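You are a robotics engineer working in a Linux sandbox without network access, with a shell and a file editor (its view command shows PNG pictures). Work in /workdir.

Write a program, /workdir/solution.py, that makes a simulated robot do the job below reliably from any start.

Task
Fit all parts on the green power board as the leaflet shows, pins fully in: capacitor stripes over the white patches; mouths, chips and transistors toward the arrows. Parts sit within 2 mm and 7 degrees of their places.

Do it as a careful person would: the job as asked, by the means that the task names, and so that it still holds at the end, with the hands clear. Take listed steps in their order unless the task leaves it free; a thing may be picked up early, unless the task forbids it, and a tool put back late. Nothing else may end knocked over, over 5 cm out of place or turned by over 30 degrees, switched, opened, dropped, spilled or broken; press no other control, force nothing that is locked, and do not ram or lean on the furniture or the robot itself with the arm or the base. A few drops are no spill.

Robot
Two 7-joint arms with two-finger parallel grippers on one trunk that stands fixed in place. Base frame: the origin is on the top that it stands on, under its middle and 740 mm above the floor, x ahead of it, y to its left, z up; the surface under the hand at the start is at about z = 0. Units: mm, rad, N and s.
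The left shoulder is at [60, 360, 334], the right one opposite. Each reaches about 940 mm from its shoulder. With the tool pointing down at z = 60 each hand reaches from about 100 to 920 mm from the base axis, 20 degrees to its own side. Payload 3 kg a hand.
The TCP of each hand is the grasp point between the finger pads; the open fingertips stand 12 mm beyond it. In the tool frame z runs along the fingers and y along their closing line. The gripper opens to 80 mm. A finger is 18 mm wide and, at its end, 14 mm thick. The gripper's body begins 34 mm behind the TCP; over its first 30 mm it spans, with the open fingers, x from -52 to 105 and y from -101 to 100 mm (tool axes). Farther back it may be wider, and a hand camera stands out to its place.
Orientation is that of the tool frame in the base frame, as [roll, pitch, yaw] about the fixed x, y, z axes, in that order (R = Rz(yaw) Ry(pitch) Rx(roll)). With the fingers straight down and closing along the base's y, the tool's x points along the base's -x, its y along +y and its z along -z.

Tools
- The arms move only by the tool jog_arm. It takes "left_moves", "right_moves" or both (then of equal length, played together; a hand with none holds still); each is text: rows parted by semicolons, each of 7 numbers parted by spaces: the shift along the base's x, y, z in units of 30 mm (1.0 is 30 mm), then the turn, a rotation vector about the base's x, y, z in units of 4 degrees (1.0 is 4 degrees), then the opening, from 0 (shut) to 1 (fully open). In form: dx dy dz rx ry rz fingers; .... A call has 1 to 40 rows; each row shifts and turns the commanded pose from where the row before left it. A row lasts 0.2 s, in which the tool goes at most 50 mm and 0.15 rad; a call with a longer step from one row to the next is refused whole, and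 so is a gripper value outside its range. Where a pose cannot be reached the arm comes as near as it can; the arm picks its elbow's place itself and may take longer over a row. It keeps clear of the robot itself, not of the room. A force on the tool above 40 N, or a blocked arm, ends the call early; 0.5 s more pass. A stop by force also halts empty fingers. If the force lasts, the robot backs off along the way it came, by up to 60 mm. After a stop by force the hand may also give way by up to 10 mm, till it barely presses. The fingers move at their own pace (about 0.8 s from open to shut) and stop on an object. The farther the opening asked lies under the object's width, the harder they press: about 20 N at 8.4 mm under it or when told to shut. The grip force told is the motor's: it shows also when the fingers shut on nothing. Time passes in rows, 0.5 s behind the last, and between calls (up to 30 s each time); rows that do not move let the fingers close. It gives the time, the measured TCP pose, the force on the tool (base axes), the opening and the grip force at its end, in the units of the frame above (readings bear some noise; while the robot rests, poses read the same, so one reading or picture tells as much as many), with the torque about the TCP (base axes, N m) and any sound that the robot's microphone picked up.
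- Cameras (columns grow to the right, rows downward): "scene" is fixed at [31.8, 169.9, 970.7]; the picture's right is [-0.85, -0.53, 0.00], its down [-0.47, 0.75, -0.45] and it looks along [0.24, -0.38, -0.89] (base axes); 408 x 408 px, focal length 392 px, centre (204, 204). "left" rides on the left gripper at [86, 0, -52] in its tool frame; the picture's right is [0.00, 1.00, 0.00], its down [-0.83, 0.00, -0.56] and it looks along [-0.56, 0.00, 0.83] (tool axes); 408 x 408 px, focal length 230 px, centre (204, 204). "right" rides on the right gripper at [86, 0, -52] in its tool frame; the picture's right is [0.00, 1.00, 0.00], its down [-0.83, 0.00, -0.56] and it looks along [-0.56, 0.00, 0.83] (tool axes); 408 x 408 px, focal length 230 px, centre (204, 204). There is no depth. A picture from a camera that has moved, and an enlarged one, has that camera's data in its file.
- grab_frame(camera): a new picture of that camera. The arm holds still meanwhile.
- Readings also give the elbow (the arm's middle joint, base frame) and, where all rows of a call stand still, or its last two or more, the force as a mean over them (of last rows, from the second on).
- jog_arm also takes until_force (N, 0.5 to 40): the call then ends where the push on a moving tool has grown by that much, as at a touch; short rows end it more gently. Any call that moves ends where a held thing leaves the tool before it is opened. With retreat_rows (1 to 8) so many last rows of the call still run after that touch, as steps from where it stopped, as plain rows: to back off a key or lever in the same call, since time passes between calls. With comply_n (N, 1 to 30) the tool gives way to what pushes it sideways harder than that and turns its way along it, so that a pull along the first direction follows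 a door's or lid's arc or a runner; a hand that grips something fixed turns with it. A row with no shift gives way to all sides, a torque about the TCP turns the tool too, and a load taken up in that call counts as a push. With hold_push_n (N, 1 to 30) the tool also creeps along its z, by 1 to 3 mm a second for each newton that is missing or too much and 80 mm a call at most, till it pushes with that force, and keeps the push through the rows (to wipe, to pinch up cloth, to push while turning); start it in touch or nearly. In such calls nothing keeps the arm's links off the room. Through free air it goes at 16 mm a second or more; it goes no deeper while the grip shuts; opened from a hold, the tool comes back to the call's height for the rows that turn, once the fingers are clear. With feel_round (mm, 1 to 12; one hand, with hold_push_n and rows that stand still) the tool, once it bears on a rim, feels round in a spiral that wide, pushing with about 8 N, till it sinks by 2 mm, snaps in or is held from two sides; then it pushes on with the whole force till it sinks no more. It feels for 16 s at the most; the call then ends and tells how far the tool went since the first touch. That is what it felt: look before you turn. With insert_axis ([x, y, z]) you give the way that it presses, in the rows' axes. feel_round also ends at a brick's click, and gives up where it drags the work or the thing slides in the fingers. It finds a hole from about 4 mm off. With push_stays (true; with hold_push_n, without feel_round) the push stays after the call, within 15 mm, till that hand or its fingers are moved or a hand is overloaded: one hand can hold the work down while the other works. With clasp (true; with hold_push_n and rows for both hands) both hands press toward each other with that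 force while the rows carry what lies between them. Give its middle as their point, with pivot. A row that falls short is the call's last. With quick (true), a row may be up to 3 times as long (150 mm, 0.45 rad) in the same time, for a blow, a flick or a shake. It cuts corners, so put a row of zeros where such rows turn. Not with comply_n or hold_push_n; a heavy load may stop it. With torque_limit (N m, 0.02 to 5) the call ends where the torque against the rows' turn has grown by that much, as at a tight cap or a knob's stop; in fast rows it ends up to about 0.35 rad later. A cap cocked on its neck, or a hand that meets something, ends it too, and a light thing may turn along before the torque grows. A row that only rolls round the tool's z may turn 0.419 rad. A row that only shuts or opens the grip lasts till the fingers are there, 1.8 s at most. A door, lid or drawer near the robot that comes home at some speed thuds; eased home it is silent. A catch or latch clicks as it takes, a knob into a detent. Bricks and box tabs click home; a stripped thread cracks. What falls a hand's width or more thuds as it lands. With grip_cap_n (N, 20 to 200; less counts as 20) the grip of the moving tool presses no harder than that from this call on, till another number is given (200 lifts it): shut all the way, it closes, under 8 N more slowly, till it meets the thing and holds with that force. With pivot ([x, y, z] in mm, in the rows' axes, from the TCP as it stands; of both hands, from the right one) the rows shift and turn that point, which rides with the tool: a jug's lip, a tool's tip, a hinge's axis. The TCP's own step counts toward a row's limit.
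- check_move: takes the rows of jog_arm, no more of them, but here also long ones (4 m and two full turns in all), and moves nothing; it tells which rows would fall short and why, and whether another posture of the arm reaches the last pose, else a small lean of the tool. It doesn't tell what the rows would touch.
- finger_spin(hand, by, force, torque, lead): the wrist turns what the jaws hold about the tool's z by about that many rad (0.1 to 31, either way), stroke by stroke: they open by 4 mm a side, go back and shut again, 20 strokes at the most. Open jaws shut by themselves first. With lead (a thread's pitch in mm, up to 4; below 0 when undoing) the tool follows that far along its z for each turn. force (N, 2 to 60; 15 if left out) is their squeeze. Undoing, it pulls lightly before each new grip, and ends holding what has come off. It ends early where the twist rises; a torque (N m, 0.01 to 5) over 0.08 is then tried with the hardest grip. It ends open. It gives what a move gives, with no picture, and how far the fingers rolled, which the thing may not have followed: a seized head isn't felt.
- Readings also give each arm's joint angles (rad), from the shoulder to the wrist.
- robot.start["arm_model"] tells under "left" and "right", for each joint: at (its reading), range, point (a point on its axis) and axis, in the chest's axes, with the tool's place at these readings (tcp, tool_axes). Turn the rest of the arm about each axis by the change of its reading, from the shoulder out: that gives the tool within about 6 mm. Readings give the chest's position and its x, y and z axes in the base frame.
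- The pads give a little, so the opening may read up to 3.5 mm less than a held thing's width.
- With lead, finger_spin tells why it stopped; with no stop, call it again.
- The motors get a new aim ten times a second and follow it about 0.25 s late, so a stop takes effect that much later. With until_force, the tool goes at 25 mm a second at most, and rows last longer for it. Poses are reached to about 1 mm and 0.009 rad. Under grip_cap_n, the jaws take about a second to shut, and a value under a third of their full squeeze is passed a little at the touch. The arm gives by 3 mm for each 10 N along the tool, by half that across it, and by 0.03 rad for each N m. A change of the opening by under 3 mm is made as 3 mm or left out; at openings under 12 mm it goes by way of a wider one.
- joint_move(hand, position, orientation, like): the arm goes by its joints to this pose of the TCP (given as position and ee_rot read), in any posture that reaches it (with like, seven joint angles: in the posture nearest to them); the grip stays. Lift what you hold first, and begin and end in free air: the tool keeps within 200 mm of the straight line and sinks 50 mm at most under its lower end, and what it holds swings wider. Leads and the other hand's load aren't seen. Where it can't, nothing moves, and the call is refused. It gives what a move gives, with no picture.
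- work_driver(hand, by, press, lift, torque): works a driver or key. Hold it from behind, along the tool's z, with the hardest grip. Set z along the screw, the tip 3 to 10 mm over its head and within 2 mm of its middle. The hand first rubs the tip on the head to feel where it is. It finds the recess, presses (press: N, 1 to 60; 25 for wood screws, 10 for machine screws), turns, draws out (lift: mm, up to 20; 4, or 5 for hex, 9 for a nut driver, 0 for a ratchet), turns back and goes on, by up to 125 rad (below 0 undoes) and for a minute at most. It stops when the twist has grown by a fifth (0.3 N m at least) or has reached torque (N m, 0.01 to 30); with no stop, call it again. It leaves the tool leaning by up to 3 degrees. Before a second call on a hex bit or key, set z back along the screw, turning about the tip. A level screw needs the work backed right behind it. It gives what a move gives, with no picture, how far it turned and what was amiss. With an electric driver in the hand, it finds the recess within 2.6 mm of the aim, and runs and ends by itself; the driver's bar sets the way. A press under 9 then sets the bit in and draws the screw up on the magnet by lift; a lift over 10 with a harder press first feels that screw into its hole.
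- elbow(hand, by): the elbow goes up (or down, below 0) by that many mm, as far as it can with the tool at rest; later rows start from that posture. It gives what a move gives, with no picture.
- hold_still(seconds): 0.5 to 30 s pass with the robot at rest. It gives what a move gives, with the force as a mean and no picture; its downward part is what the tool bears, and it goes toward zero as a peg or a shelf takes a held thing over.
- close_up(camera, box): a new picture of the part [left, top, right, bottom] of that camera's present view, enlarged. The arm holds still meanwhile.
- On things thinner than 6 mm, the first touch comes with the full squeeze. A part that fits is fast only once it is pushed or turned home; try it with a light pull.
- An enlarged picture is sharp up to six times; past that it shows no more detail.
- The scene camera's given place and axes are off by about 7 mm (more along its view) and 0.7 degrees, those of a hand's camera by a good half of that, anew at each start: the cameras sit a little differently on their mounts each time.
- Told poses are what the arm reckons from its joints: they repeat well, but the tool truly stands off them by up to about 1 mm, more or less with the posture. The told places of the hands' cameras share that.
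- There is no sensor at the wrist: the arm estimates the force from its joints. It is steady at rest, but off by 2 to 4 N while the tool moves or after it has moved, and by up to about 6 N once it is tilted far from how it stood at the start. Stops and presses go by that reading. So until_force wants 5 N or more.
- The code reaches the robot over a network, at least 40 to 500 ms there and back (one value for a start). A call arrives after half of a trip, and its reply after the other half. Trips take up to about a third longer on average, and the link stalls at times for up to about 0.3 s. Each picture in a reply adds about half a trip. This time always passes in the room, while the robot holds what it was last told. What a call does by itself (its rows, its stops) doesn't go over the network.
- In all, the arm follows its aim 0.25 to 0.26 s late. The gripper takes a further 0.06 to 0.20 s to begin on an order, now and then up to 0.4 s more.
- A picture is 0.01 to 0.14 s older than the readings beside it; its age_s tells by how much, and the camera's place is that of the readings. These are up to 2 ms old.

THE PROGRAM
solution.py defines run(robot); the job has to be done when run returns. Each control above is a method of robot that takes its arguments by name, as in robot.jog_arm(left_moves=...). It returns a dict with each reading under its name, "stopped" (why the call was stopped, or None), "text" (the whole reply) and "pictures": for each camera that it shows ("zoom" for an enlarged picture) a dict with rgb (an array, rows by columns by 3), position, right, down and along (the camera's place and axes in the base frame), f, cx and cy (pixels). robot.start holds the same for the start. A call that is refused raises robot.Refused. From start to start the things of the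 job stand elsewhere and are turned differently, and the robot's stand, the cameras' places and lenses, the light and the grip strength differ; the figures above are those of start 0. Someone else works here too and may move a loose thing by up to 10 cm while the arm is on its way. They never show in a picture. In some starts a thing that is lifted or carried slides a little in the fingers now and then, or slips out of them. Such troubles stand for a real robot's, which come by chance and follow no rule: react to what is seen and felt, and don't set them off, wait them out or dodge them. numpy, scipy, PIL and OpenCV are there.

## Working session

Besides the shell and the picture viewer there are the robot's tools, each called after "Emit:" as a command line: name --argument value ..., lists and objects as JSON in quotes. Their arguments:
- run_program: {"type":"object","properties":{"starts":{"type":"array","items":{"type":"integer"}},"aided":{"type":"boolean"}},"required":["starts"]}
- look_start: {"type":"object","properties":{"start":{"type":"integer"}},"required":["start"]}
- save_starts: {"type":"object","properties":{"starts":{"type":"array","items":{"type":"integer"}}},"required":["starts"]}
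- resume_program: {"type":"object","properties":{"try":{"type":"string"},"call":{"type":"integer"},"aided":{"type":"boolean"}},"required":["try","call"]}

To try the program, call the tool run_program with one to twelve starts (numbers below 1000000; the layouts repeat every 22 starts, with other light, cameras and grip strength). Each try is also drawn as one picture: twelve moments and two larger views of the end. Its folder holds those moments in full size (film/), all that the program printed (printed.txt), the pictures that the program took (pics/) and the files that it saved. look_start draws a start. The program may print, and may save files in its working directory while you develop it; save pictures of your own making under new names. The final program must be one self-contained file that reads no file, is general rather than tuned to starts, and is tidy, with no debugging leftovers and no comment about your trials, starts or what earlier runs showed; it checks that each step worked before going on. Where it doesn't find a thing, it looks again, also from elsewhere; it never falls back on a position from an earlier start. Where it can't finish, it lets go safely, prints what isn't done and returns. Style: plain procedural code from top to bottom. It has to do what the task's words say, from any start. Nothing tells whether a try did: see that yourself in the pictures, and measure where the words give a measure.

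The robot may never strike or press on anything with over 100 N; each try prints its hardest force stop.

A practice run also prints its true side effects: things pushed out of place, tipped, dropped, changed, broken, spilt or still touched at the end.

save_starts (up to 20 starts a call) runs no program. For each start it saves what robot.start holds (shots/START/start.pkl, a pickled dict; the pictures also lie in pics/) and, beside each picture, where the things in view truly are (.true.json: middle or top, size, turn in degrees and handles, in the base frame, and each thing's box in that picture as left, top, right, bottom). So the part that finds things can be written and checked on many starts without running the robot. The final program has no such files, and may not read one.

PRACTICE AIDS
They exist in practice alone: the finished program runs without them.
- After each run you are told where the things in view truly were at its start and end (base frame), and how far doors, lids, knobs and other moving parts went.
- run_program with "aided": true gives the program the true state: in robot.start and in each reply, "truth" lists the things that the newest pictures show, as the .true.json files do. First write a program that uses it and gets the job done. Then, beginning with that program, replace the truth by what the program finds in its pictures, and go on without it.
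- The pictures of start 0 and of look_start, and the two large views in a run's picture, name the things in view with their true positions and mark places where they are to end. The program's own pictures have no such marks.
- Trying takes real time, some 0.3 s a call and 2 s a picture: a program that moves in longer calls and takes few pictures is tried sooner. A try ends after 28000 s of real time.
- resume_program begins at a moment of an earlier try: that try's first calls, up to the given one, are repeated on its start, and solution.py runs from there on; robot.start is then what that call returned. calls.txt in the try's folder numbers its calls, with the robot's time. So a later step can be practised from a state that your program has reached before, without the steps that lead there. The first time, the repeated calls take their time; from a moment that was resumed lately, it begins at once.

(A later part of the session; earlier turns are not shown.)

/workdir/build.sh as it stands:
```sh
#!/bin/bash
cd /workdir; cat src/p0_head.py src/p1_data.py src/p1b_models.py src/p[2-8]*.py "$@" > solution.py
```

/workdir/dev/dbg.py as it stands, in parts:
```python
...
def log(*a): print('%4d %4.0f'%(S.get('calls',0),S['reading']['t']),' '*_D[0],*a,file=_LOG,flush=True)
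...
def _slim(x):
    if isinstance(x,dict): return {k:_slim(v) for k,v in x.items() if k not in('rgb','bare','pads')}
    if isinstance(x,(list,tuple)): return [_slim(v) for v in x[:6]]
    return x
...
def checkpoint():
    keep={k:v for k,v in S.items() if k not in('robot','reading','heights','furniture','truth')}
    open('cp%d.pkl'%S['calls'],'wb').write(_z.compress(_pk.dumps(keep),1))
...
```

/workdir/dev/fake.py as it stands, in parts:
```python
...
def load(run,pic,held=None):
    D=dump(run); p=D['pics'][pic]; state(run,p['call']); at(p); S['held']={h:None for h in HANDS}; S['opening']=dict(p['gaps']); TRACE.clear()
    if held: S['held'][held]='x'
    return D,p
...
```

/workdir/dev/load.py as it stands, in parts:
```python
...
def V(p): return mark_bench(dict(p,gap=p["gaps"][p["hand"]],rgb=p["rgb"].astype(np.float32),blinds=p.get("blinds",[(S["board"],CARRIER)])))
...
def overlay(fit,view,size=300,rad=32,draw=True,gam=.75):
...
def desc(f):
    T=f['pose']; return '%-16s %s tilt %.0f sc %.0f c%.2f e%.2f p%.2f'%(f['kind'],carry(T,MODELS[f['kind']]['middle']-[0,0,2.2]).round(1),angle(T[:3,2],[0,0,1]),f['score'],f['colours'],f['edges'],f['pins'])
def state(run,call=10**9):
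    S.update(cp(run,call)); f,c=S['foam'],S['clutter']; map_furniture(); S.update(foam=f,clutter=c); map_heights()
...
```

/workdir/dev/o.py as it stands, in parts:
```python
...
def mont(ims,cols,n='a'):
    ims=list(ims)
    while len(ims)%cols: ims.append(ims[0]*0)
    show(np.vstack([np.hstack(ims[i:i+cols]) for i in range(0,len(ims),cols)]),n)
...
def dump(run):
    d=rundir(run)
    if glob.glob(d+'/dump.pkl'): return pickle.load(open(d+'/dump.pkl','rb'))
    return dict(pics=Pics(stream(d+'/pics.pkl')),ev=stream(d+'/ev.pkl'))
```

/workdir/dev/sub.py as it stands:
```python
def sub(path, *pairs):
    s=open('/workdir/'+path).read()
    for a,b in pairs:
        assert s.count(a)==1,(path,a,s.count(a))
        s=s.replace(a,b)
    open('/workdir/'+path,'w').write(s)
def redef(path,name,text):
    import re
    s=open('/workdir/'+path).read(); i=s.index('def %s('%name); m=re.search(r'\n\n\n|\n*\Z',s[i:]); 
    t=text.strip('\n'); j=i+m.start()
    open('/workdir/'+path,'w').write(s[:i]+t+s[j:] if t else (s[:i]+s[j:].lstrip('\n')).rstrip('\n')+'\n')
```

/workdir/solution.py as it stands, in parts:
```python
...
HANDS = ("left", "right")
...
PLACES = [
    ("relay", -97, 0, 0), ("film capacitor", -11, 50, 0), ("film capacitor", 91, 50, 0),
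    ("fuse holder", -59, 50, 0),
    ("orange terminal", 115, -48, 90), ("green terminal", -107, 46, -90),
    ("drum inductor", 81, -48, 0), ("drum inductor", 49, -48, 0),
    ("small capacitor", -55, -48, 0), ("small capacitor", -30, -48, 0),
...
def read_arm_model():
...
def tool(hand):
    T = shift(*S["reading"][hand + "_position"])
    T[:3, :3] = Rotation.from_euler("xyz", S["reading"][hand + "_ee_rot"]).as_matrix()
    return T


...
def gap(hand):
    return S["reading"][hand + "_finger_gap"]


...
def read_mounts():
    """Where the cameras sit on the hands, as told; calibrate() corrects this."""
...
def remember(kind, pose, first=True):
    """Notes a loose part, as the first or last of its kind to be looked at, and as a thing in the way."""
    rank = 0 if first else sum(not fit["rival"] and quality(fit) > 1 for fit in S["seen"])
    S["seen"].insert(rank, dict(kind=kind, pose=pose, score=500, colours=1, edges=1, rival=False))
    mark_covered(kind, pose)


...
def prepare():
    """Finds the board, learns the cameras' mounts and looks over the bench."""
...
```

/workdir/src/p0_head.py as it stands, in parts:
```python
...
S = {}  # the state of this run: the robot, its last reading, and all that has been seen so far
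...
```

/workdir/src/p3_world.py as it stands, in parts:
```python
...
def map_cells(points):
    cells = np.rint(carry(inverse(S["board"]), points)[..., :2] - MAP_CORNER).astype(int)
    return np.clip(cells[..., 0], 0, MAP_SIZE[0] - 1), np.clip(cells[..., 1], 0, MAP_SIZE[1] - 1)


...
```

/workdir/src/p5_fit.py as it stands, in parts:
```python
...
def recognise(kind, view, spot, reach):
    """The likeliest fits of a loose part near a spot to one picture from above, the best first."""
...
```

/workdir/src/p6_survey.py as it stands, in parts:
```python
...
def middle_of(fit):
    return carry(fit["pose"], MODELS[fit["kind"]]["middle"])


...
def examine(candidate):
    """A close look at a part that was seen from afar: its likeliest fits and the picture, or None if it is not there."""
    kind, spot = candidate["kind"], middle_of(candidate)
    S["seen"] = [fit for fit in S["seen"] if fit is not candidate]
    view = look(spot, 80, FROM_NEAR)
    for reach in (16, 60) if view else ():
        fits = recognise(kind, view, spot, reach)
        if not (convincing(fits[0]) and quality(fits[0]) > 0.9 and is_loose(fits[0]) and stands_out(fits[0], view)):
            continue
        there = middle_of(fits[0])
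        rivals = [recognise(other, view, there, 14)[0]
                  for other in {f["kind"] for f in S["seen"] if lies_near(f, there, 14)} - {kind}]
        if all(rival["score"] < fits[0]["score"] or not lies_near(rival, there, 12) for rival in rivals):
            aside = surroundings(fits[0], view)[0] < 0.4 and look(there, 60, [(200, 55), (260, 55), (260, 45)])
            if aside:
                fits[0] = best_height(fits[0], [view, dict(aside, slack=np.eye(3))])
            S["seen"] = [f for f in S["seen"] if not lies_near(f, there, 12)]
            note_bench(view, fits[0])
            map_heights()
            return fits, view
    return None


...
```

View /workdir/v/a.png

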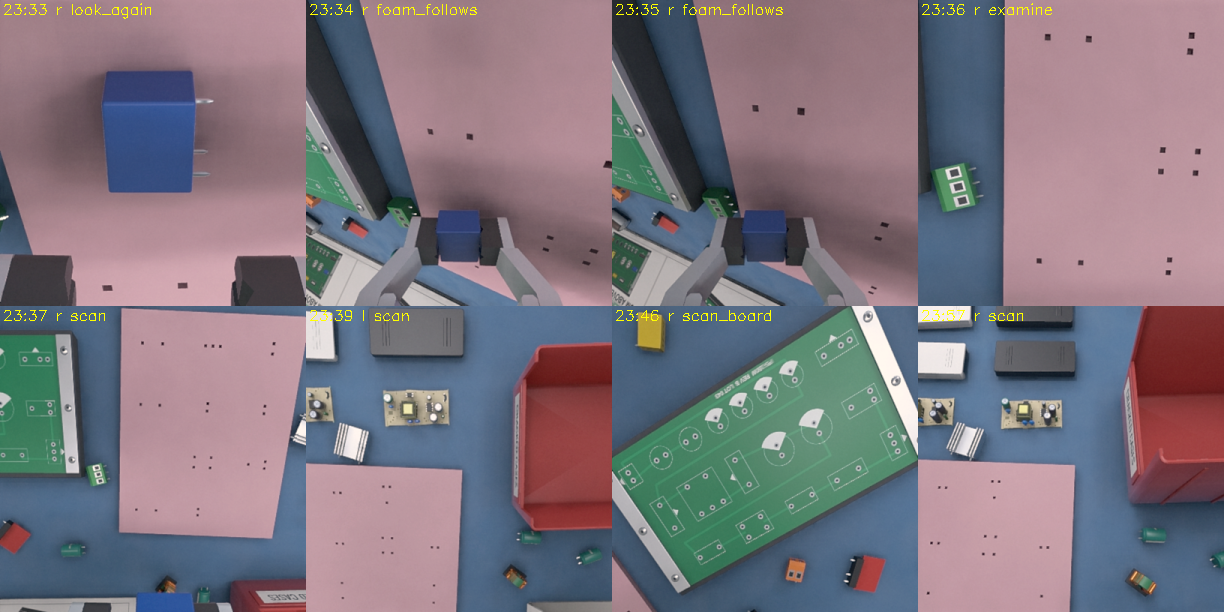

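```bash
cd /workdir && cat src/p5_fit.py; sed -n '/^PAINTS/,/^}/p;/^MARKS/,/^}/p' src/p1b_models.py
```

```text
# ---------------------------------------------------------------- fitting a model to pictures

ON_BENCH = (4, 4, 0.5, 0.05, 0.05, 0.3)  # how far a first guess of a loose part's pose is trusted


def likeness(rgb, paint):
    """How well colours agree with a paint (a name, or an array of numbers): 0 to 1."""
    number = PAINT_NAMES.index(paint) if isinstance(paint, str) else paint
    hue, pale, deep, width, dark, bright = np.moveaxis(PAINT_TABLE[number], -1, 0)
    r, g, b = np.moveaxis(rgb, -1, 0)
    value = np.maximum(np.maximum(r, g), b)
    x, y = r - (g + b) / 2, (g - b) * 0.866
    cos, sin = np.cos(np.radians(hue)), np.sin(np.radians(hue))
    along, across = x * cos + y * sin, np.abs(y * cos - x * sin)
    off = np.maximum(np.maximum(pale * value - along, along - deep * value), 0) ** 2
    off += np.maximum(across - width * value, 0) ** 2
    off = off / (1.5 + 0.035 * value) ** 2 + np.maximum(np.maximum(dark - value, value - bright), 0) ** 2 / 150
    return np.exp(-off / 2)


def mark_bench(view):
    """Adds to a view where it shows the foam pads, and how much each pixel looks like bare mat or foam."""
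    rgb = cv2.GaussianBlur(view["rgb"], (0, 0), 0.8)
    mat, foam = likeness(rgb, "mat"), likeness(rgb, "foam")
    dimmest = 0.75 * np.median(rgb[mat > 0.5, 2]) if (mat > 0.5).mean() > 0.1 else 70
    count, labels, stats, _ = cv2.connectedComponentsWithStats(
        cv2.morphologyEx(((foam > 0.5) & (rgb[..., 0] > dimmest)).astype(np.uint8), cv2.MORPH_OPEN, disc(3)))
    view["pads"] = np.zeros(mat.shape, np.uint8)
    for label in range(1, count):
        if stats[label, 4] > 300 * (view["f"] / view["camera"][2, 3]) ** 2:
            cv2.fillConvexPoly(view["pads"], cv2.convexHull(cv2.findNonZero((labels == label).astype(np.uint8))), 1)
    if view["pads"].any():
        foam *= (rgb[..., 0] > 0.5 * np.median(rgb[view["pads"] > 0, 0])) * cv2.dilate(view["pads"], disc(3))
        mat = np.maximum(mat, foam)
    view["bare"] = mat
    return view


def disc(radius):
    return cv2.getStructuringElement(cv2.MORPH_ELLIPSE, (2 * int(round(radius)) + 1,) * 2)


def gain(rgb, bare, paint):
    """What it counts for a pose that it puts this paint on these colours."""
    return likeness(rgb, paint) * (1.5 - bare) - 0.5 - 0.3 * bare


def in_sight(model, pose, view, points):
    """Which points of a part a picture shows: neither the part itself nor a blind is in the way."""
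    eye = carry(inverse(pose), view["camera"][:3, 3])
    pixels = project(view, carry(pose, points))
    seen = (pixels > 3).all(1) & (pixels < len(view["rgb"]) - 4).all(1) & (first_hit(model["pack"], eye, points)[1] < 0.4)
    for T, pack in view["blinds"]:
        seen &= first_hit(pack, carry(inverse(T), view["camera"][:3, 3]), carry(inverse(T) @ pose, points))[1] < 0
    return seen


def profiles(pose, view, points, along, reach):
    """The colours on short lines across edges: their directions in space, steps in mm, and colours."""
    points, along = carry(pose, points), along @ pose[:3, :3].T
    rays = points - view["camera"][:3, 3]
    across = unit(np.cross(along, rays))
    step = max(0.15, 0.7 * np.linalg.norm(rays, axis=1).mean() / view["f"])
    steps = np.arange(-int(reach / step) - 8, int(reach / step) + 9) * step
    lines = points[:, None] + steps[:, None] * across[:, None]
    colours = sum(sample(view["rgb"], project(view, lines + k * along[:, None])) for k in (-0.45, 0, 0.45)) / 3
    return points, across, steps, colours


def best_peaks(steps, strength, evidence, reach):
    """On each line the place of the likeliest peak, and its evidence."""
    before, at, after = strength[:, :-2], strength[:, 1:-1], strength[:, 2:]
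    evidence = evidence[:, 1:-1] * (at >= before) * (at > after)
    rows, k = np.arange(len(at)), (evidence * np.exp(-0.5 * (steps[1:-1] / reach * 1.5) ** 2)).argmax(1)
    before, at, after = before[rows, k], at[rows, k], after[rows, k]
    fine = np.clip((after - before) / np.maximum(2 * (2 * at - before - after), 1e-6), -0.5, 0.5)
    return steps[k + 1] + fine * (steps[1] - steps[0]), evidence[rows, k]


def measure_edges(model, pose, view, reach):
    """Points on the visible edges, directions across them, how far off they show, and the evidence."""
    eye, edges = carry(inverse(pose), view["camera"][:3, 3]), model["edges"]
    toward = unit(eye - edges[:, :3])
    one, two = (edges[:, 6:9] * toward).sum(1), (edges[:, 9:12] * toward).sum(1)
    sharp = (edges[:, 6:9] * edges[:, 9:12]).sum(1) < 0.75
    useful = ((one > 0) != (two > 0)) | (sharp & (np.minimum(one, two) > 0.12))
    edges = edges[useful & (np.abs((edges[:, 3:6] * toward).sum(1)) < 0.9)]
    edges = edges[in_sight(model, pose, view, edges[:, :3])]
    if not len(edges):
        return np.zeros((0, 8))
    points, across, steps, colours = profiles(pose, view, edges[:, :3], edges[:, 3:6], reach)
    colours = (colours[:, :-1] + colours[:, 1:]) / 2
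    jump = np.linalg.norm(colours[:, 5:-3] - colours[:, 3:-5], axis=2)
    sides = [(colours[:, 1:-7] + colours[:, 2:-6]) / 2, (colours[:, 6:-2] + colours[:, 7:-1]) / 2]
    solids = [first_hit(model["pack"], eye, edges[:, :3] + k * across @ pose[:3, :3])[0] for k in (-0.45, 0.45)]
    paints = [model["paints"][np.where(a < 0, b, a)][:, None] for a, b in (solids, solids[::-1])]
    evidence = jump / (jump + 5 + 0.06 * np.maximum(*sides).max(2))
    for side, solid, paint in zip(sides, solids, paints):
        like, floor = likeness(side, paint), np.where(paint == MIRROR, 0.6, 0.12)
        evidence *= np.where(solid[:, None] < 0, 1 - 0.7 * like * (1 - likeness(side, "mat")), floor + (1 - floor) * like)
    off, evidence = best_peaks((steps[4:-5] + steps[5:-4]) / 2, jump, evidence, reach)
    return np.c_[points, across, off, evidence][np.maximum(*solids) >= 0]


def measure_pins(model, pose, view, reach):
    """The same for the pins, which show as thin lines that differ from both their sides."""
    pins = model["pins"][in_sight(model, pose, view, model["pins"])]
    if not len(pins):
        return np.zeros((0, 8))
    points, across, steps, colours = profiles(pose, view, pins, np.tile([0, 0, 1.0], (len(pins), 1)), reach + 1)
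    wide, half = min(7, int(round(1.0 / (steps[1] - steps[0])))), max(1, int(0.46 / (steps[1] - steps[0])))
    at = np.arange(7, len(steps) - 7)
    ridge = np.mean([np.minimum(*(np.linalg.norm(colours[:, at + k] - colours[:, at + side], axis=2)
                                  for side in (-wide, wide))) for k in range(-half, half + 1)], axis=0)
    off, evidence = best_peaks(steps[at], ridge, ridge ** 2 / (ridge ** 2 + 25 ** 2), reach)
    return np.c_[points, across, off, evidence]


def shifted(view, wobble):
    """The view with its camera moved by its share of the error between the arms' reckonings."""
    return dict(view, camera=shift(*(view.get("slack", np.zeros((3, 3))) @ wobble)) @ view["camera"])


def refine(kind, pose, views, reaches=(3, 2, 1.2, 0.7), wobble=(0, 0, 0), trust=(4, 4, 4, 0.3, 0.3, 0.3), prior=None):
    """Moves a pose till the part's edges and pins lie on those of the pictures."""
    model, wobble = MODELS[kind], np.array(wobble, float)
    prior = (pose if prior is None else prior) @ shift(*model["middle"])
    firm = np.r_[1 / np.array(trust), 1, 1, 1] ** 2
    for reach in reaches:
        middle, rows = carry(pose, model["middle"]), []
        for view in views:
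            for measure, weight in ((measure_edges, 1), (measure_pins, 2)):
                m = measure(model, pose, shifted(view, wobble), reach)
                rows.append(np.c_[m[:, 3:6], np.cross(m[:, :3] - middle, m[:, 3:6]),
                                  -m[:, 3:6] @ view.get("slack", np.zeros((3, 3))), m[:, 6], weight * m[:, 7]])
        rows = np.vstack(rows)
        J, off, evidence = rows[:, :9], rows[:, 9], rows[:, 10]
        pull, x = np.r_[difference(pose @ shift(*model["middle"]), prior), -wobble], np.zeros(9)
        for scale in reach * np.array([1, 0.6, 0.4, 0.3]):
            w = 4 * evidence / (1 + ((off - J @ x) / scale) ** 2) ** 2
            x = np.linalg.solve(J.T * w @ J + np.diag(firm), J.T @ (w * off) + firm * pull)
        pose = twist(x[3:6], middle + x[:3]) @ shift(*-middle) @ pose
        wobble = wobble + x[6:]
    return judge(kind, pose, views, wobble)


def judge(kind, pose, views, wobble=np.zeros(3)):
    """How well a pose explains the pictures: a sum, and the shares of colours, edges and pins that agree."""
    model, colours, edges, pins = MODELS[kind], [], [], []
    for view in views:
        view, skin = shifted(view, wobble), model["skin"]
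        toward = unit(carry(inverse(pose), view["camera"][:3, 3]) - skin[:, :3])
        facing = (toward * skin[:, 3:6]).sum(1)
        mirrored = (2 * facing[:, None] * skin[:, 3:6] - toward) @ pose[:3, :3].T @ view.get("up", (0, 0, 1))
        telling = (facing > 0.1) & ((skin[:, 7] != MIRROR) | (mirrored > 0))  # bright metal that mirrors the bench isn't
        skin, facing = skin[telling], facing[telling]
        seen = in_sight(model, pose, view, skin[:, :3])
        if seen.any():
            pixels = project(view, carry(pose, skin[seen, :3]))[None]
            gains = gain(sample(view["rgb"], pixels), sample(view["bare"], pixels), skin[seen, 7].astype(int))[0]
            colours.append(np.c_[gains, (skin[:, 6] * facing)[seen]])
        for found, measure in ((edges, measure_edges), (pins, measure_pins)):
            m = measure(model, pose, view, 0.6)
            found.append(m[:, 7] * np.exp(-0.5 * (m[:, 6] / 0.35) ** 2))
    colours, edges, pins = np.vstack(colours + [[0, 1]]), np.concatenate(edges), np.concatenate(pins)
    return dict(kind=kind, pose=pose, wobble=wobble, colours=np.average(colours[:, 0], weights=colours[:, 1]),
                edges=edges.sum() / max(len(edges), 1), pins=pins.sum() / max(len(pins), 1),
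                score=0.3 * colours[:, 0] @ colours[:, 1] + (edges - 0.2).sum() + 4 * (pins - 0.3).sum())


def attitudes(tilts, step):
    """Orientations of a part: a group with all headings for each side that may be up."""
    return [[turn("z", heading) @ turn("x", tilt) @ turn("z", roll) for heading in range(0, 360, 15)] for tilt in tilts
            for roll in (range(0, 360, step) if 0 < tilt < 180 else [0])]


RESTING = attitudes((0, 90, 180), 90)
LEANING = attitudes((20, 45, 70, 115, 150), 45)


def match_templates(kind, view, spot, reach, groups):
    """For each group of orientations the one, and the place near the spot, that suits a picture best."""
    model, cell, half = MODELS[kind], 1.4, 22
    eye = view["camera"][:3, 3]
    depth, ahead = np.linalg.norm(spot - eye), unit(spot - eye)
    right = unit(np.cross(view["camera"][:3, 1], ahead))
    axes = np.array([right, np.cross(ahead, right), ahead])
    steps = np.arange(-int(reach / cell) - half, int(reach / cell) + half + 1) * cell
    plane = spot + np.stack(np.meshgrid(steps, steps), -1) @ axes[:2]
    pixels = project(view, plane)
    rgb = sample(cv2.GaussianBlur(view["rgb"], (0, 0), 0.25 * cell * view["f"] / depth), pixels)
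    inside = ((pixels > 0) & (pixels < len(view["rgb"]))).all(2)
    gains = {paint: (gain(rgb, sample(view["bare"], pixels), paint) * inside).astype(np.float32) for paint in set(model["paints"])}
    found = []
    for group in groups:
        tries = []
        for T in group:
            R = axes @ T[:3, :3]
            skin = model["skin"][model["skin"][:, 3:6] @ R[2] < 0.1]
            p = (skin[:, :3] - model["middle"] - 0.4 * skin[:, 3:6]) @ R.T
            order = np.argsort(-p[:, 2])
            cells = np.rint(p[order, :2] / (1 + p[order, 2:] / depth) / cell).astype(int) + half
            template = np.full((2 * half + 1,) * 2, -1)
            template[cells[:, 1], cells[:, 0]] = skin[order, 7]
            total = sum(cv2.matchTemplate(G, (template == paint).astype(np.float32), cv2.TM_CCORR) for paint, G in gains.items())
            _, best, _, (i, j) = cv2.minMaxLoc(total)
            tries.append((best, placed(T, plane[j + half, i + half]) @ shift(*-model["middle"])))
        found.append(max(tries, key=lambda item: item[0]))
    return sorted(found, key=lambda item: -item[0])


def set_down(kind, pose, eye):
    """The pose moved along the line of sight till the part rests on the bench."""
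    model = MODELS[kind]
    for _ in range(2):
        body, tips, middle = (carry(pose, p) for p in (model["skin"][::5, :3], model["tips"], model["middle"]))
        level = BOARD_TOP if 0 < S["furniture"][map_cells(middle)] < 30 else 0
        under = np.maximum(FOAM_TOP * S["foam"][map_cells(body[:, None] + 2 * BALL[::2])].min(1), level)
        in_holes = any(PLACES[n][0] == kind and np.linalg.norm((S["board"] @ place_pose(n) - pose)[:2, 3]) < 4
                       for n in range(len(PLACES)))
        sink = min(np.percentile(body[:, 2] - under, 2), tips[:, 2].min() - level + PIN_LENGTH * in_holes)
        pose = shift(*(middle - eye) * sink / (eye - middle)[2]) @ pose
    return pose


def rests(fit):
    """Whether a pose is one in which the part stays by itself on a level top."""
    up = fit["pose"][2, :3]
    return np.abs(up).max() > 0.98 or fit["kind"] in ROUND and abs(up[2]) < 0.15


def merit(fit):
    return fit["score"] * (1 if rests(fit) else 0.85)


def twins(kind, pose, flips):
    """The poses in which a part would have much the same outline."""
    middle = shift(*MODELS[kind]["middle"])
    rolls = range(0, 360, 20) if kind in ROUND else (0, 180)
    return [pose @ middle @ turn("x", flip) @ turn("z", roll) @ inverse(middle) for flip in flips for roll in rolls]


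def best_twin(fit, views, doubt=0, flips=(0, 180), **options):
    """The fit turned the way round that explains the pictures best, if that is better by more than the doubt."""
    kind = fit["kind"]
    fits = sorted((judge(kind, T, views, fit["wobble"]) for T in twins(kind, fit["pose"], flips)), key=lambda f: -f["score"])
    fits = [refine(kind, f["pose"], views, (1.5, 1, 0.7), f["wobble"], **options) for f in fits[:4]]
    return max(fits + [fit], key=lambda f: f["score"] - doubt * (apart(f["pose"], fit["pose"])[1] > 90))


def best_height(fit, views):
    """The fit to the first of two views, moved up along its line of sight to where the second has the part."""
    sight = views[0]["camera"][:3, 3] - carry(fit["pose"], MODELS[fit["kind"]]["middle"])
    fits = [refine(fit["kind"], shift(*sight * up / sight[2]) @ fit["pose"], views, (3, 2)) for up in range(0, 40, 6)]
    best = refine(fit["kind"], max(fits, key=lambda f: f["score"])["pose"], views)
    return best if best["pose"][2, 3] > fit["pose"][2, 3] + 4 and convincing(best) else fit


def recognise(kind, view, spot, reach):
    """The likeliest fits of a loose part near a spot to one picture from above, the best first."""
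    eye, fits = view["camera"][:3, 3], []
    for groups, count in ((RESTING, 4), (LEANING, 8)):
        rough = match_templates(kind, view, spot, reach, groups)[:count]
        some = [refine(kind, set_down(kind, T, eye), [view], trust=ON_BENCH) for _, T in rough]
        fits += [best_twin(f, [view], trust=ON_BENCH) for f in sorted(some, key=lambda f: -f["score"])[:2]]
    return sorted(fits, key=merit, reverse=True)
PAINTS = {
    "mat": (211, 0.30, 0.56, 0.045, 18, 190), "foam": (343, 0.18, 0.42, 0.05, 40, 250),
    "black": (215, -0.10, 0.16, 0.07, 0, 95), "silver": (215, -0.08, 0.26, 0.06, 75, 255),
    "white": (215, -0.08, 0.16, 0.06, 65, 255), "blue": (231, 0.42, 0.85, 0.10, 35, 255),
    "yellow": (45, 0.48, 0.85, 0.09, 50, 255), "tape": (57, 0.48, 0.85, 0.09, 45, 255),
    "orange": (20, 0.52, 0.85, 0.10, 55, 255), "copper": (22, 0.36, 0.85, 0.10, 25, 255),
    "red": (359, 0.55, 0.90, 0.10, 40, 255), "green": (133, 0.27, 0.75, 0.10, 30, 220),
    "teal": (171, 0.22, 0.80, 0.07, 25, 200), "brown": (12, 0.14, 0.45, 0.10, 18, 135),
    "sleeve": (12, 0.04, 0.45, 0.09, 18, 145), "mirror": (215, -0.08, 0.26, 0.06, 75, 255),
}
MARKS = {
    "relay": [("blue", 90)], "film capacitor": [("yellow", 120)], "fuse holder": [("black", 100)],
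    "orange terminal": [("orange", 60)], "green terminal": [("green", 90)], "drum inductor": [("copper", 60), ("black", 150)],
    "small capacitor": [("teal", 40)], "control card": [("red", 80)], "transformer": [("tape", 150)],
    "ring choke": [("copper", 30)], "large capacitor": [("brown", 90), ("silver", 180)], "heat sink": [("silver", 200)],
}
```

```bash
cd /workdir && cat > dev/t2.py <<'EOF'
exec(open('/workdir/dev/load.py').read())
D=dump('025_start23'); p=D['pics'][32]; state('025_start23',p['call']); v=V(p); spot=np.array([362,180,14.])
print([x for x in p['truth'] if 'relay' in x['name']])
print(S['foam'][map_cells(spot)],p['target'],p['camera'][:3,3])
ims=[]
for reach in (16,60):
    F=recognise('relay',v,p['target'] if reach==60 else spot,reach)
    for f in F: print(desc(f)); ims.append(overlay(f,v))
mont(ims,4)
EOF
python3 dev/t2.py
```

```text
[{'name': 'blue relay', 'centre': [362.0, 180.0, 15.0], 'size': [29.0, 13.0, 26.0], 'yaw': 174.0, 'tilt': 90, 'foot_top_z': [8.0, 21.0]}]
1 [408.97 202.24  81.62] [408.03 203.51 311.22]
relay            [361.4 181.1  14. ] tilt 86 sc 183 c0.79 e0.39 p0.64
relay            [361.4 181.1  14. ] tilt 85 sc 183 c0.79 e0.38 p0.64
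relay            [361.6 179.4  16.4] tilt 70 sc 151 c0.65 e0.25 p0.70
relay            [362.  180.4  20.1] tilt 25 sc 138 c0.69 e0.33 p0.00
relay            [361.6 180.3  19.3] tilt 23 sc 153 c0.73 e0.39 p0.00
relay            [364.2 179.3  22.8] tilt 95 sc 115 c0.83 e0.39 p0.01
relay            [362.9 177.8  18.1] tilt 31 sc 134 c0.72 e0.26 p0.00
relay            [360.  180.1  22.4] tilt 85 sc 123 c0.81 e0.33 p0.01
```

View /workdir/v/a.png

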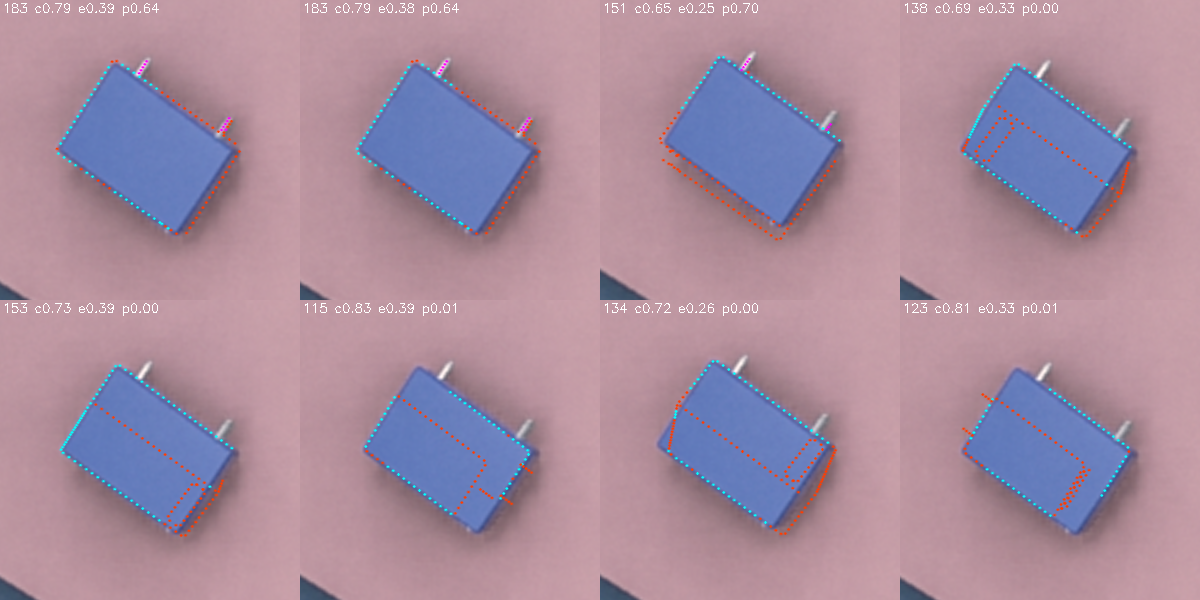

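```bash
cd /workdir && cat > /tmp/e.py <<'EOF'
exec(open('/workdir/dev/sub.py').read())
sub('src/p6_survey.py',('''        fits = recognise(kind, view, spot, reach)
''','''        fits = recognise(kind, view, spot, reach)
        if np.linalg.norm(middle_of(fits[0]) - spot) > 12:
            fits = sorted(fits + recognise(kind, view, middle_of(fits[0]), 12), key=merit, reverse=True)[:4]
'''))
EOF
python3 /tmp/e.py; cat > dev/sv.py <<'EOF'
_T0=_t.time()
def run(robot):
    S.update({"robot": robot, "reading": robot.start, "working": "right", "fitted": [], "seen": [], "setbacks": []})
    S.update(held={hand: None for hand in HANDS}, aim={hand: tool(hand) for hand in HANDS}, opening={hand: gap(hand) for hand in HANDS})
    read_arm_model(); read_mounts(); out=[]
    try:
        prepare(); checkpoint()
        kinds=[p[0] for p in PLACES]; allseen=list(S['seen'])
        todo=[]
        for k in dict.fromkeys(kinds): todo+=[f for f in allseen if f['kind']==k][:kinds.count(k)]
        while todo and _t.time()-_T0<660:
            c=min(todo,key=lambda f:np.linalg.norm(middle_of(f)-tool(S['working'])[:3,3])); todo=[f for f in todo if f is not c]
            r=examine(c)
            if r:
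                out.append(dict(fit=_slim(r[0][0]),pic=r[1]['n'],clutter=_z.compress(_pk.dumps((S['clutter'],S['foam'])),1))); remember(c['kind'],r[0][0]['pose'])
            _pk.dump(out,open('parts.pkl','wb'))
    except Exception: log(_tb.format_exc()); print(_tb.format_exc()[-500:])
    checkpoint(); print(len(out),round(_t.time()-_T0),round(_t.process_time()))
EOF
./build.sh dev/dbg.py dev/sv.py; python3 -c "import ast;ast.parse(open('solution.py').read())"
```

```text
(no output)
```

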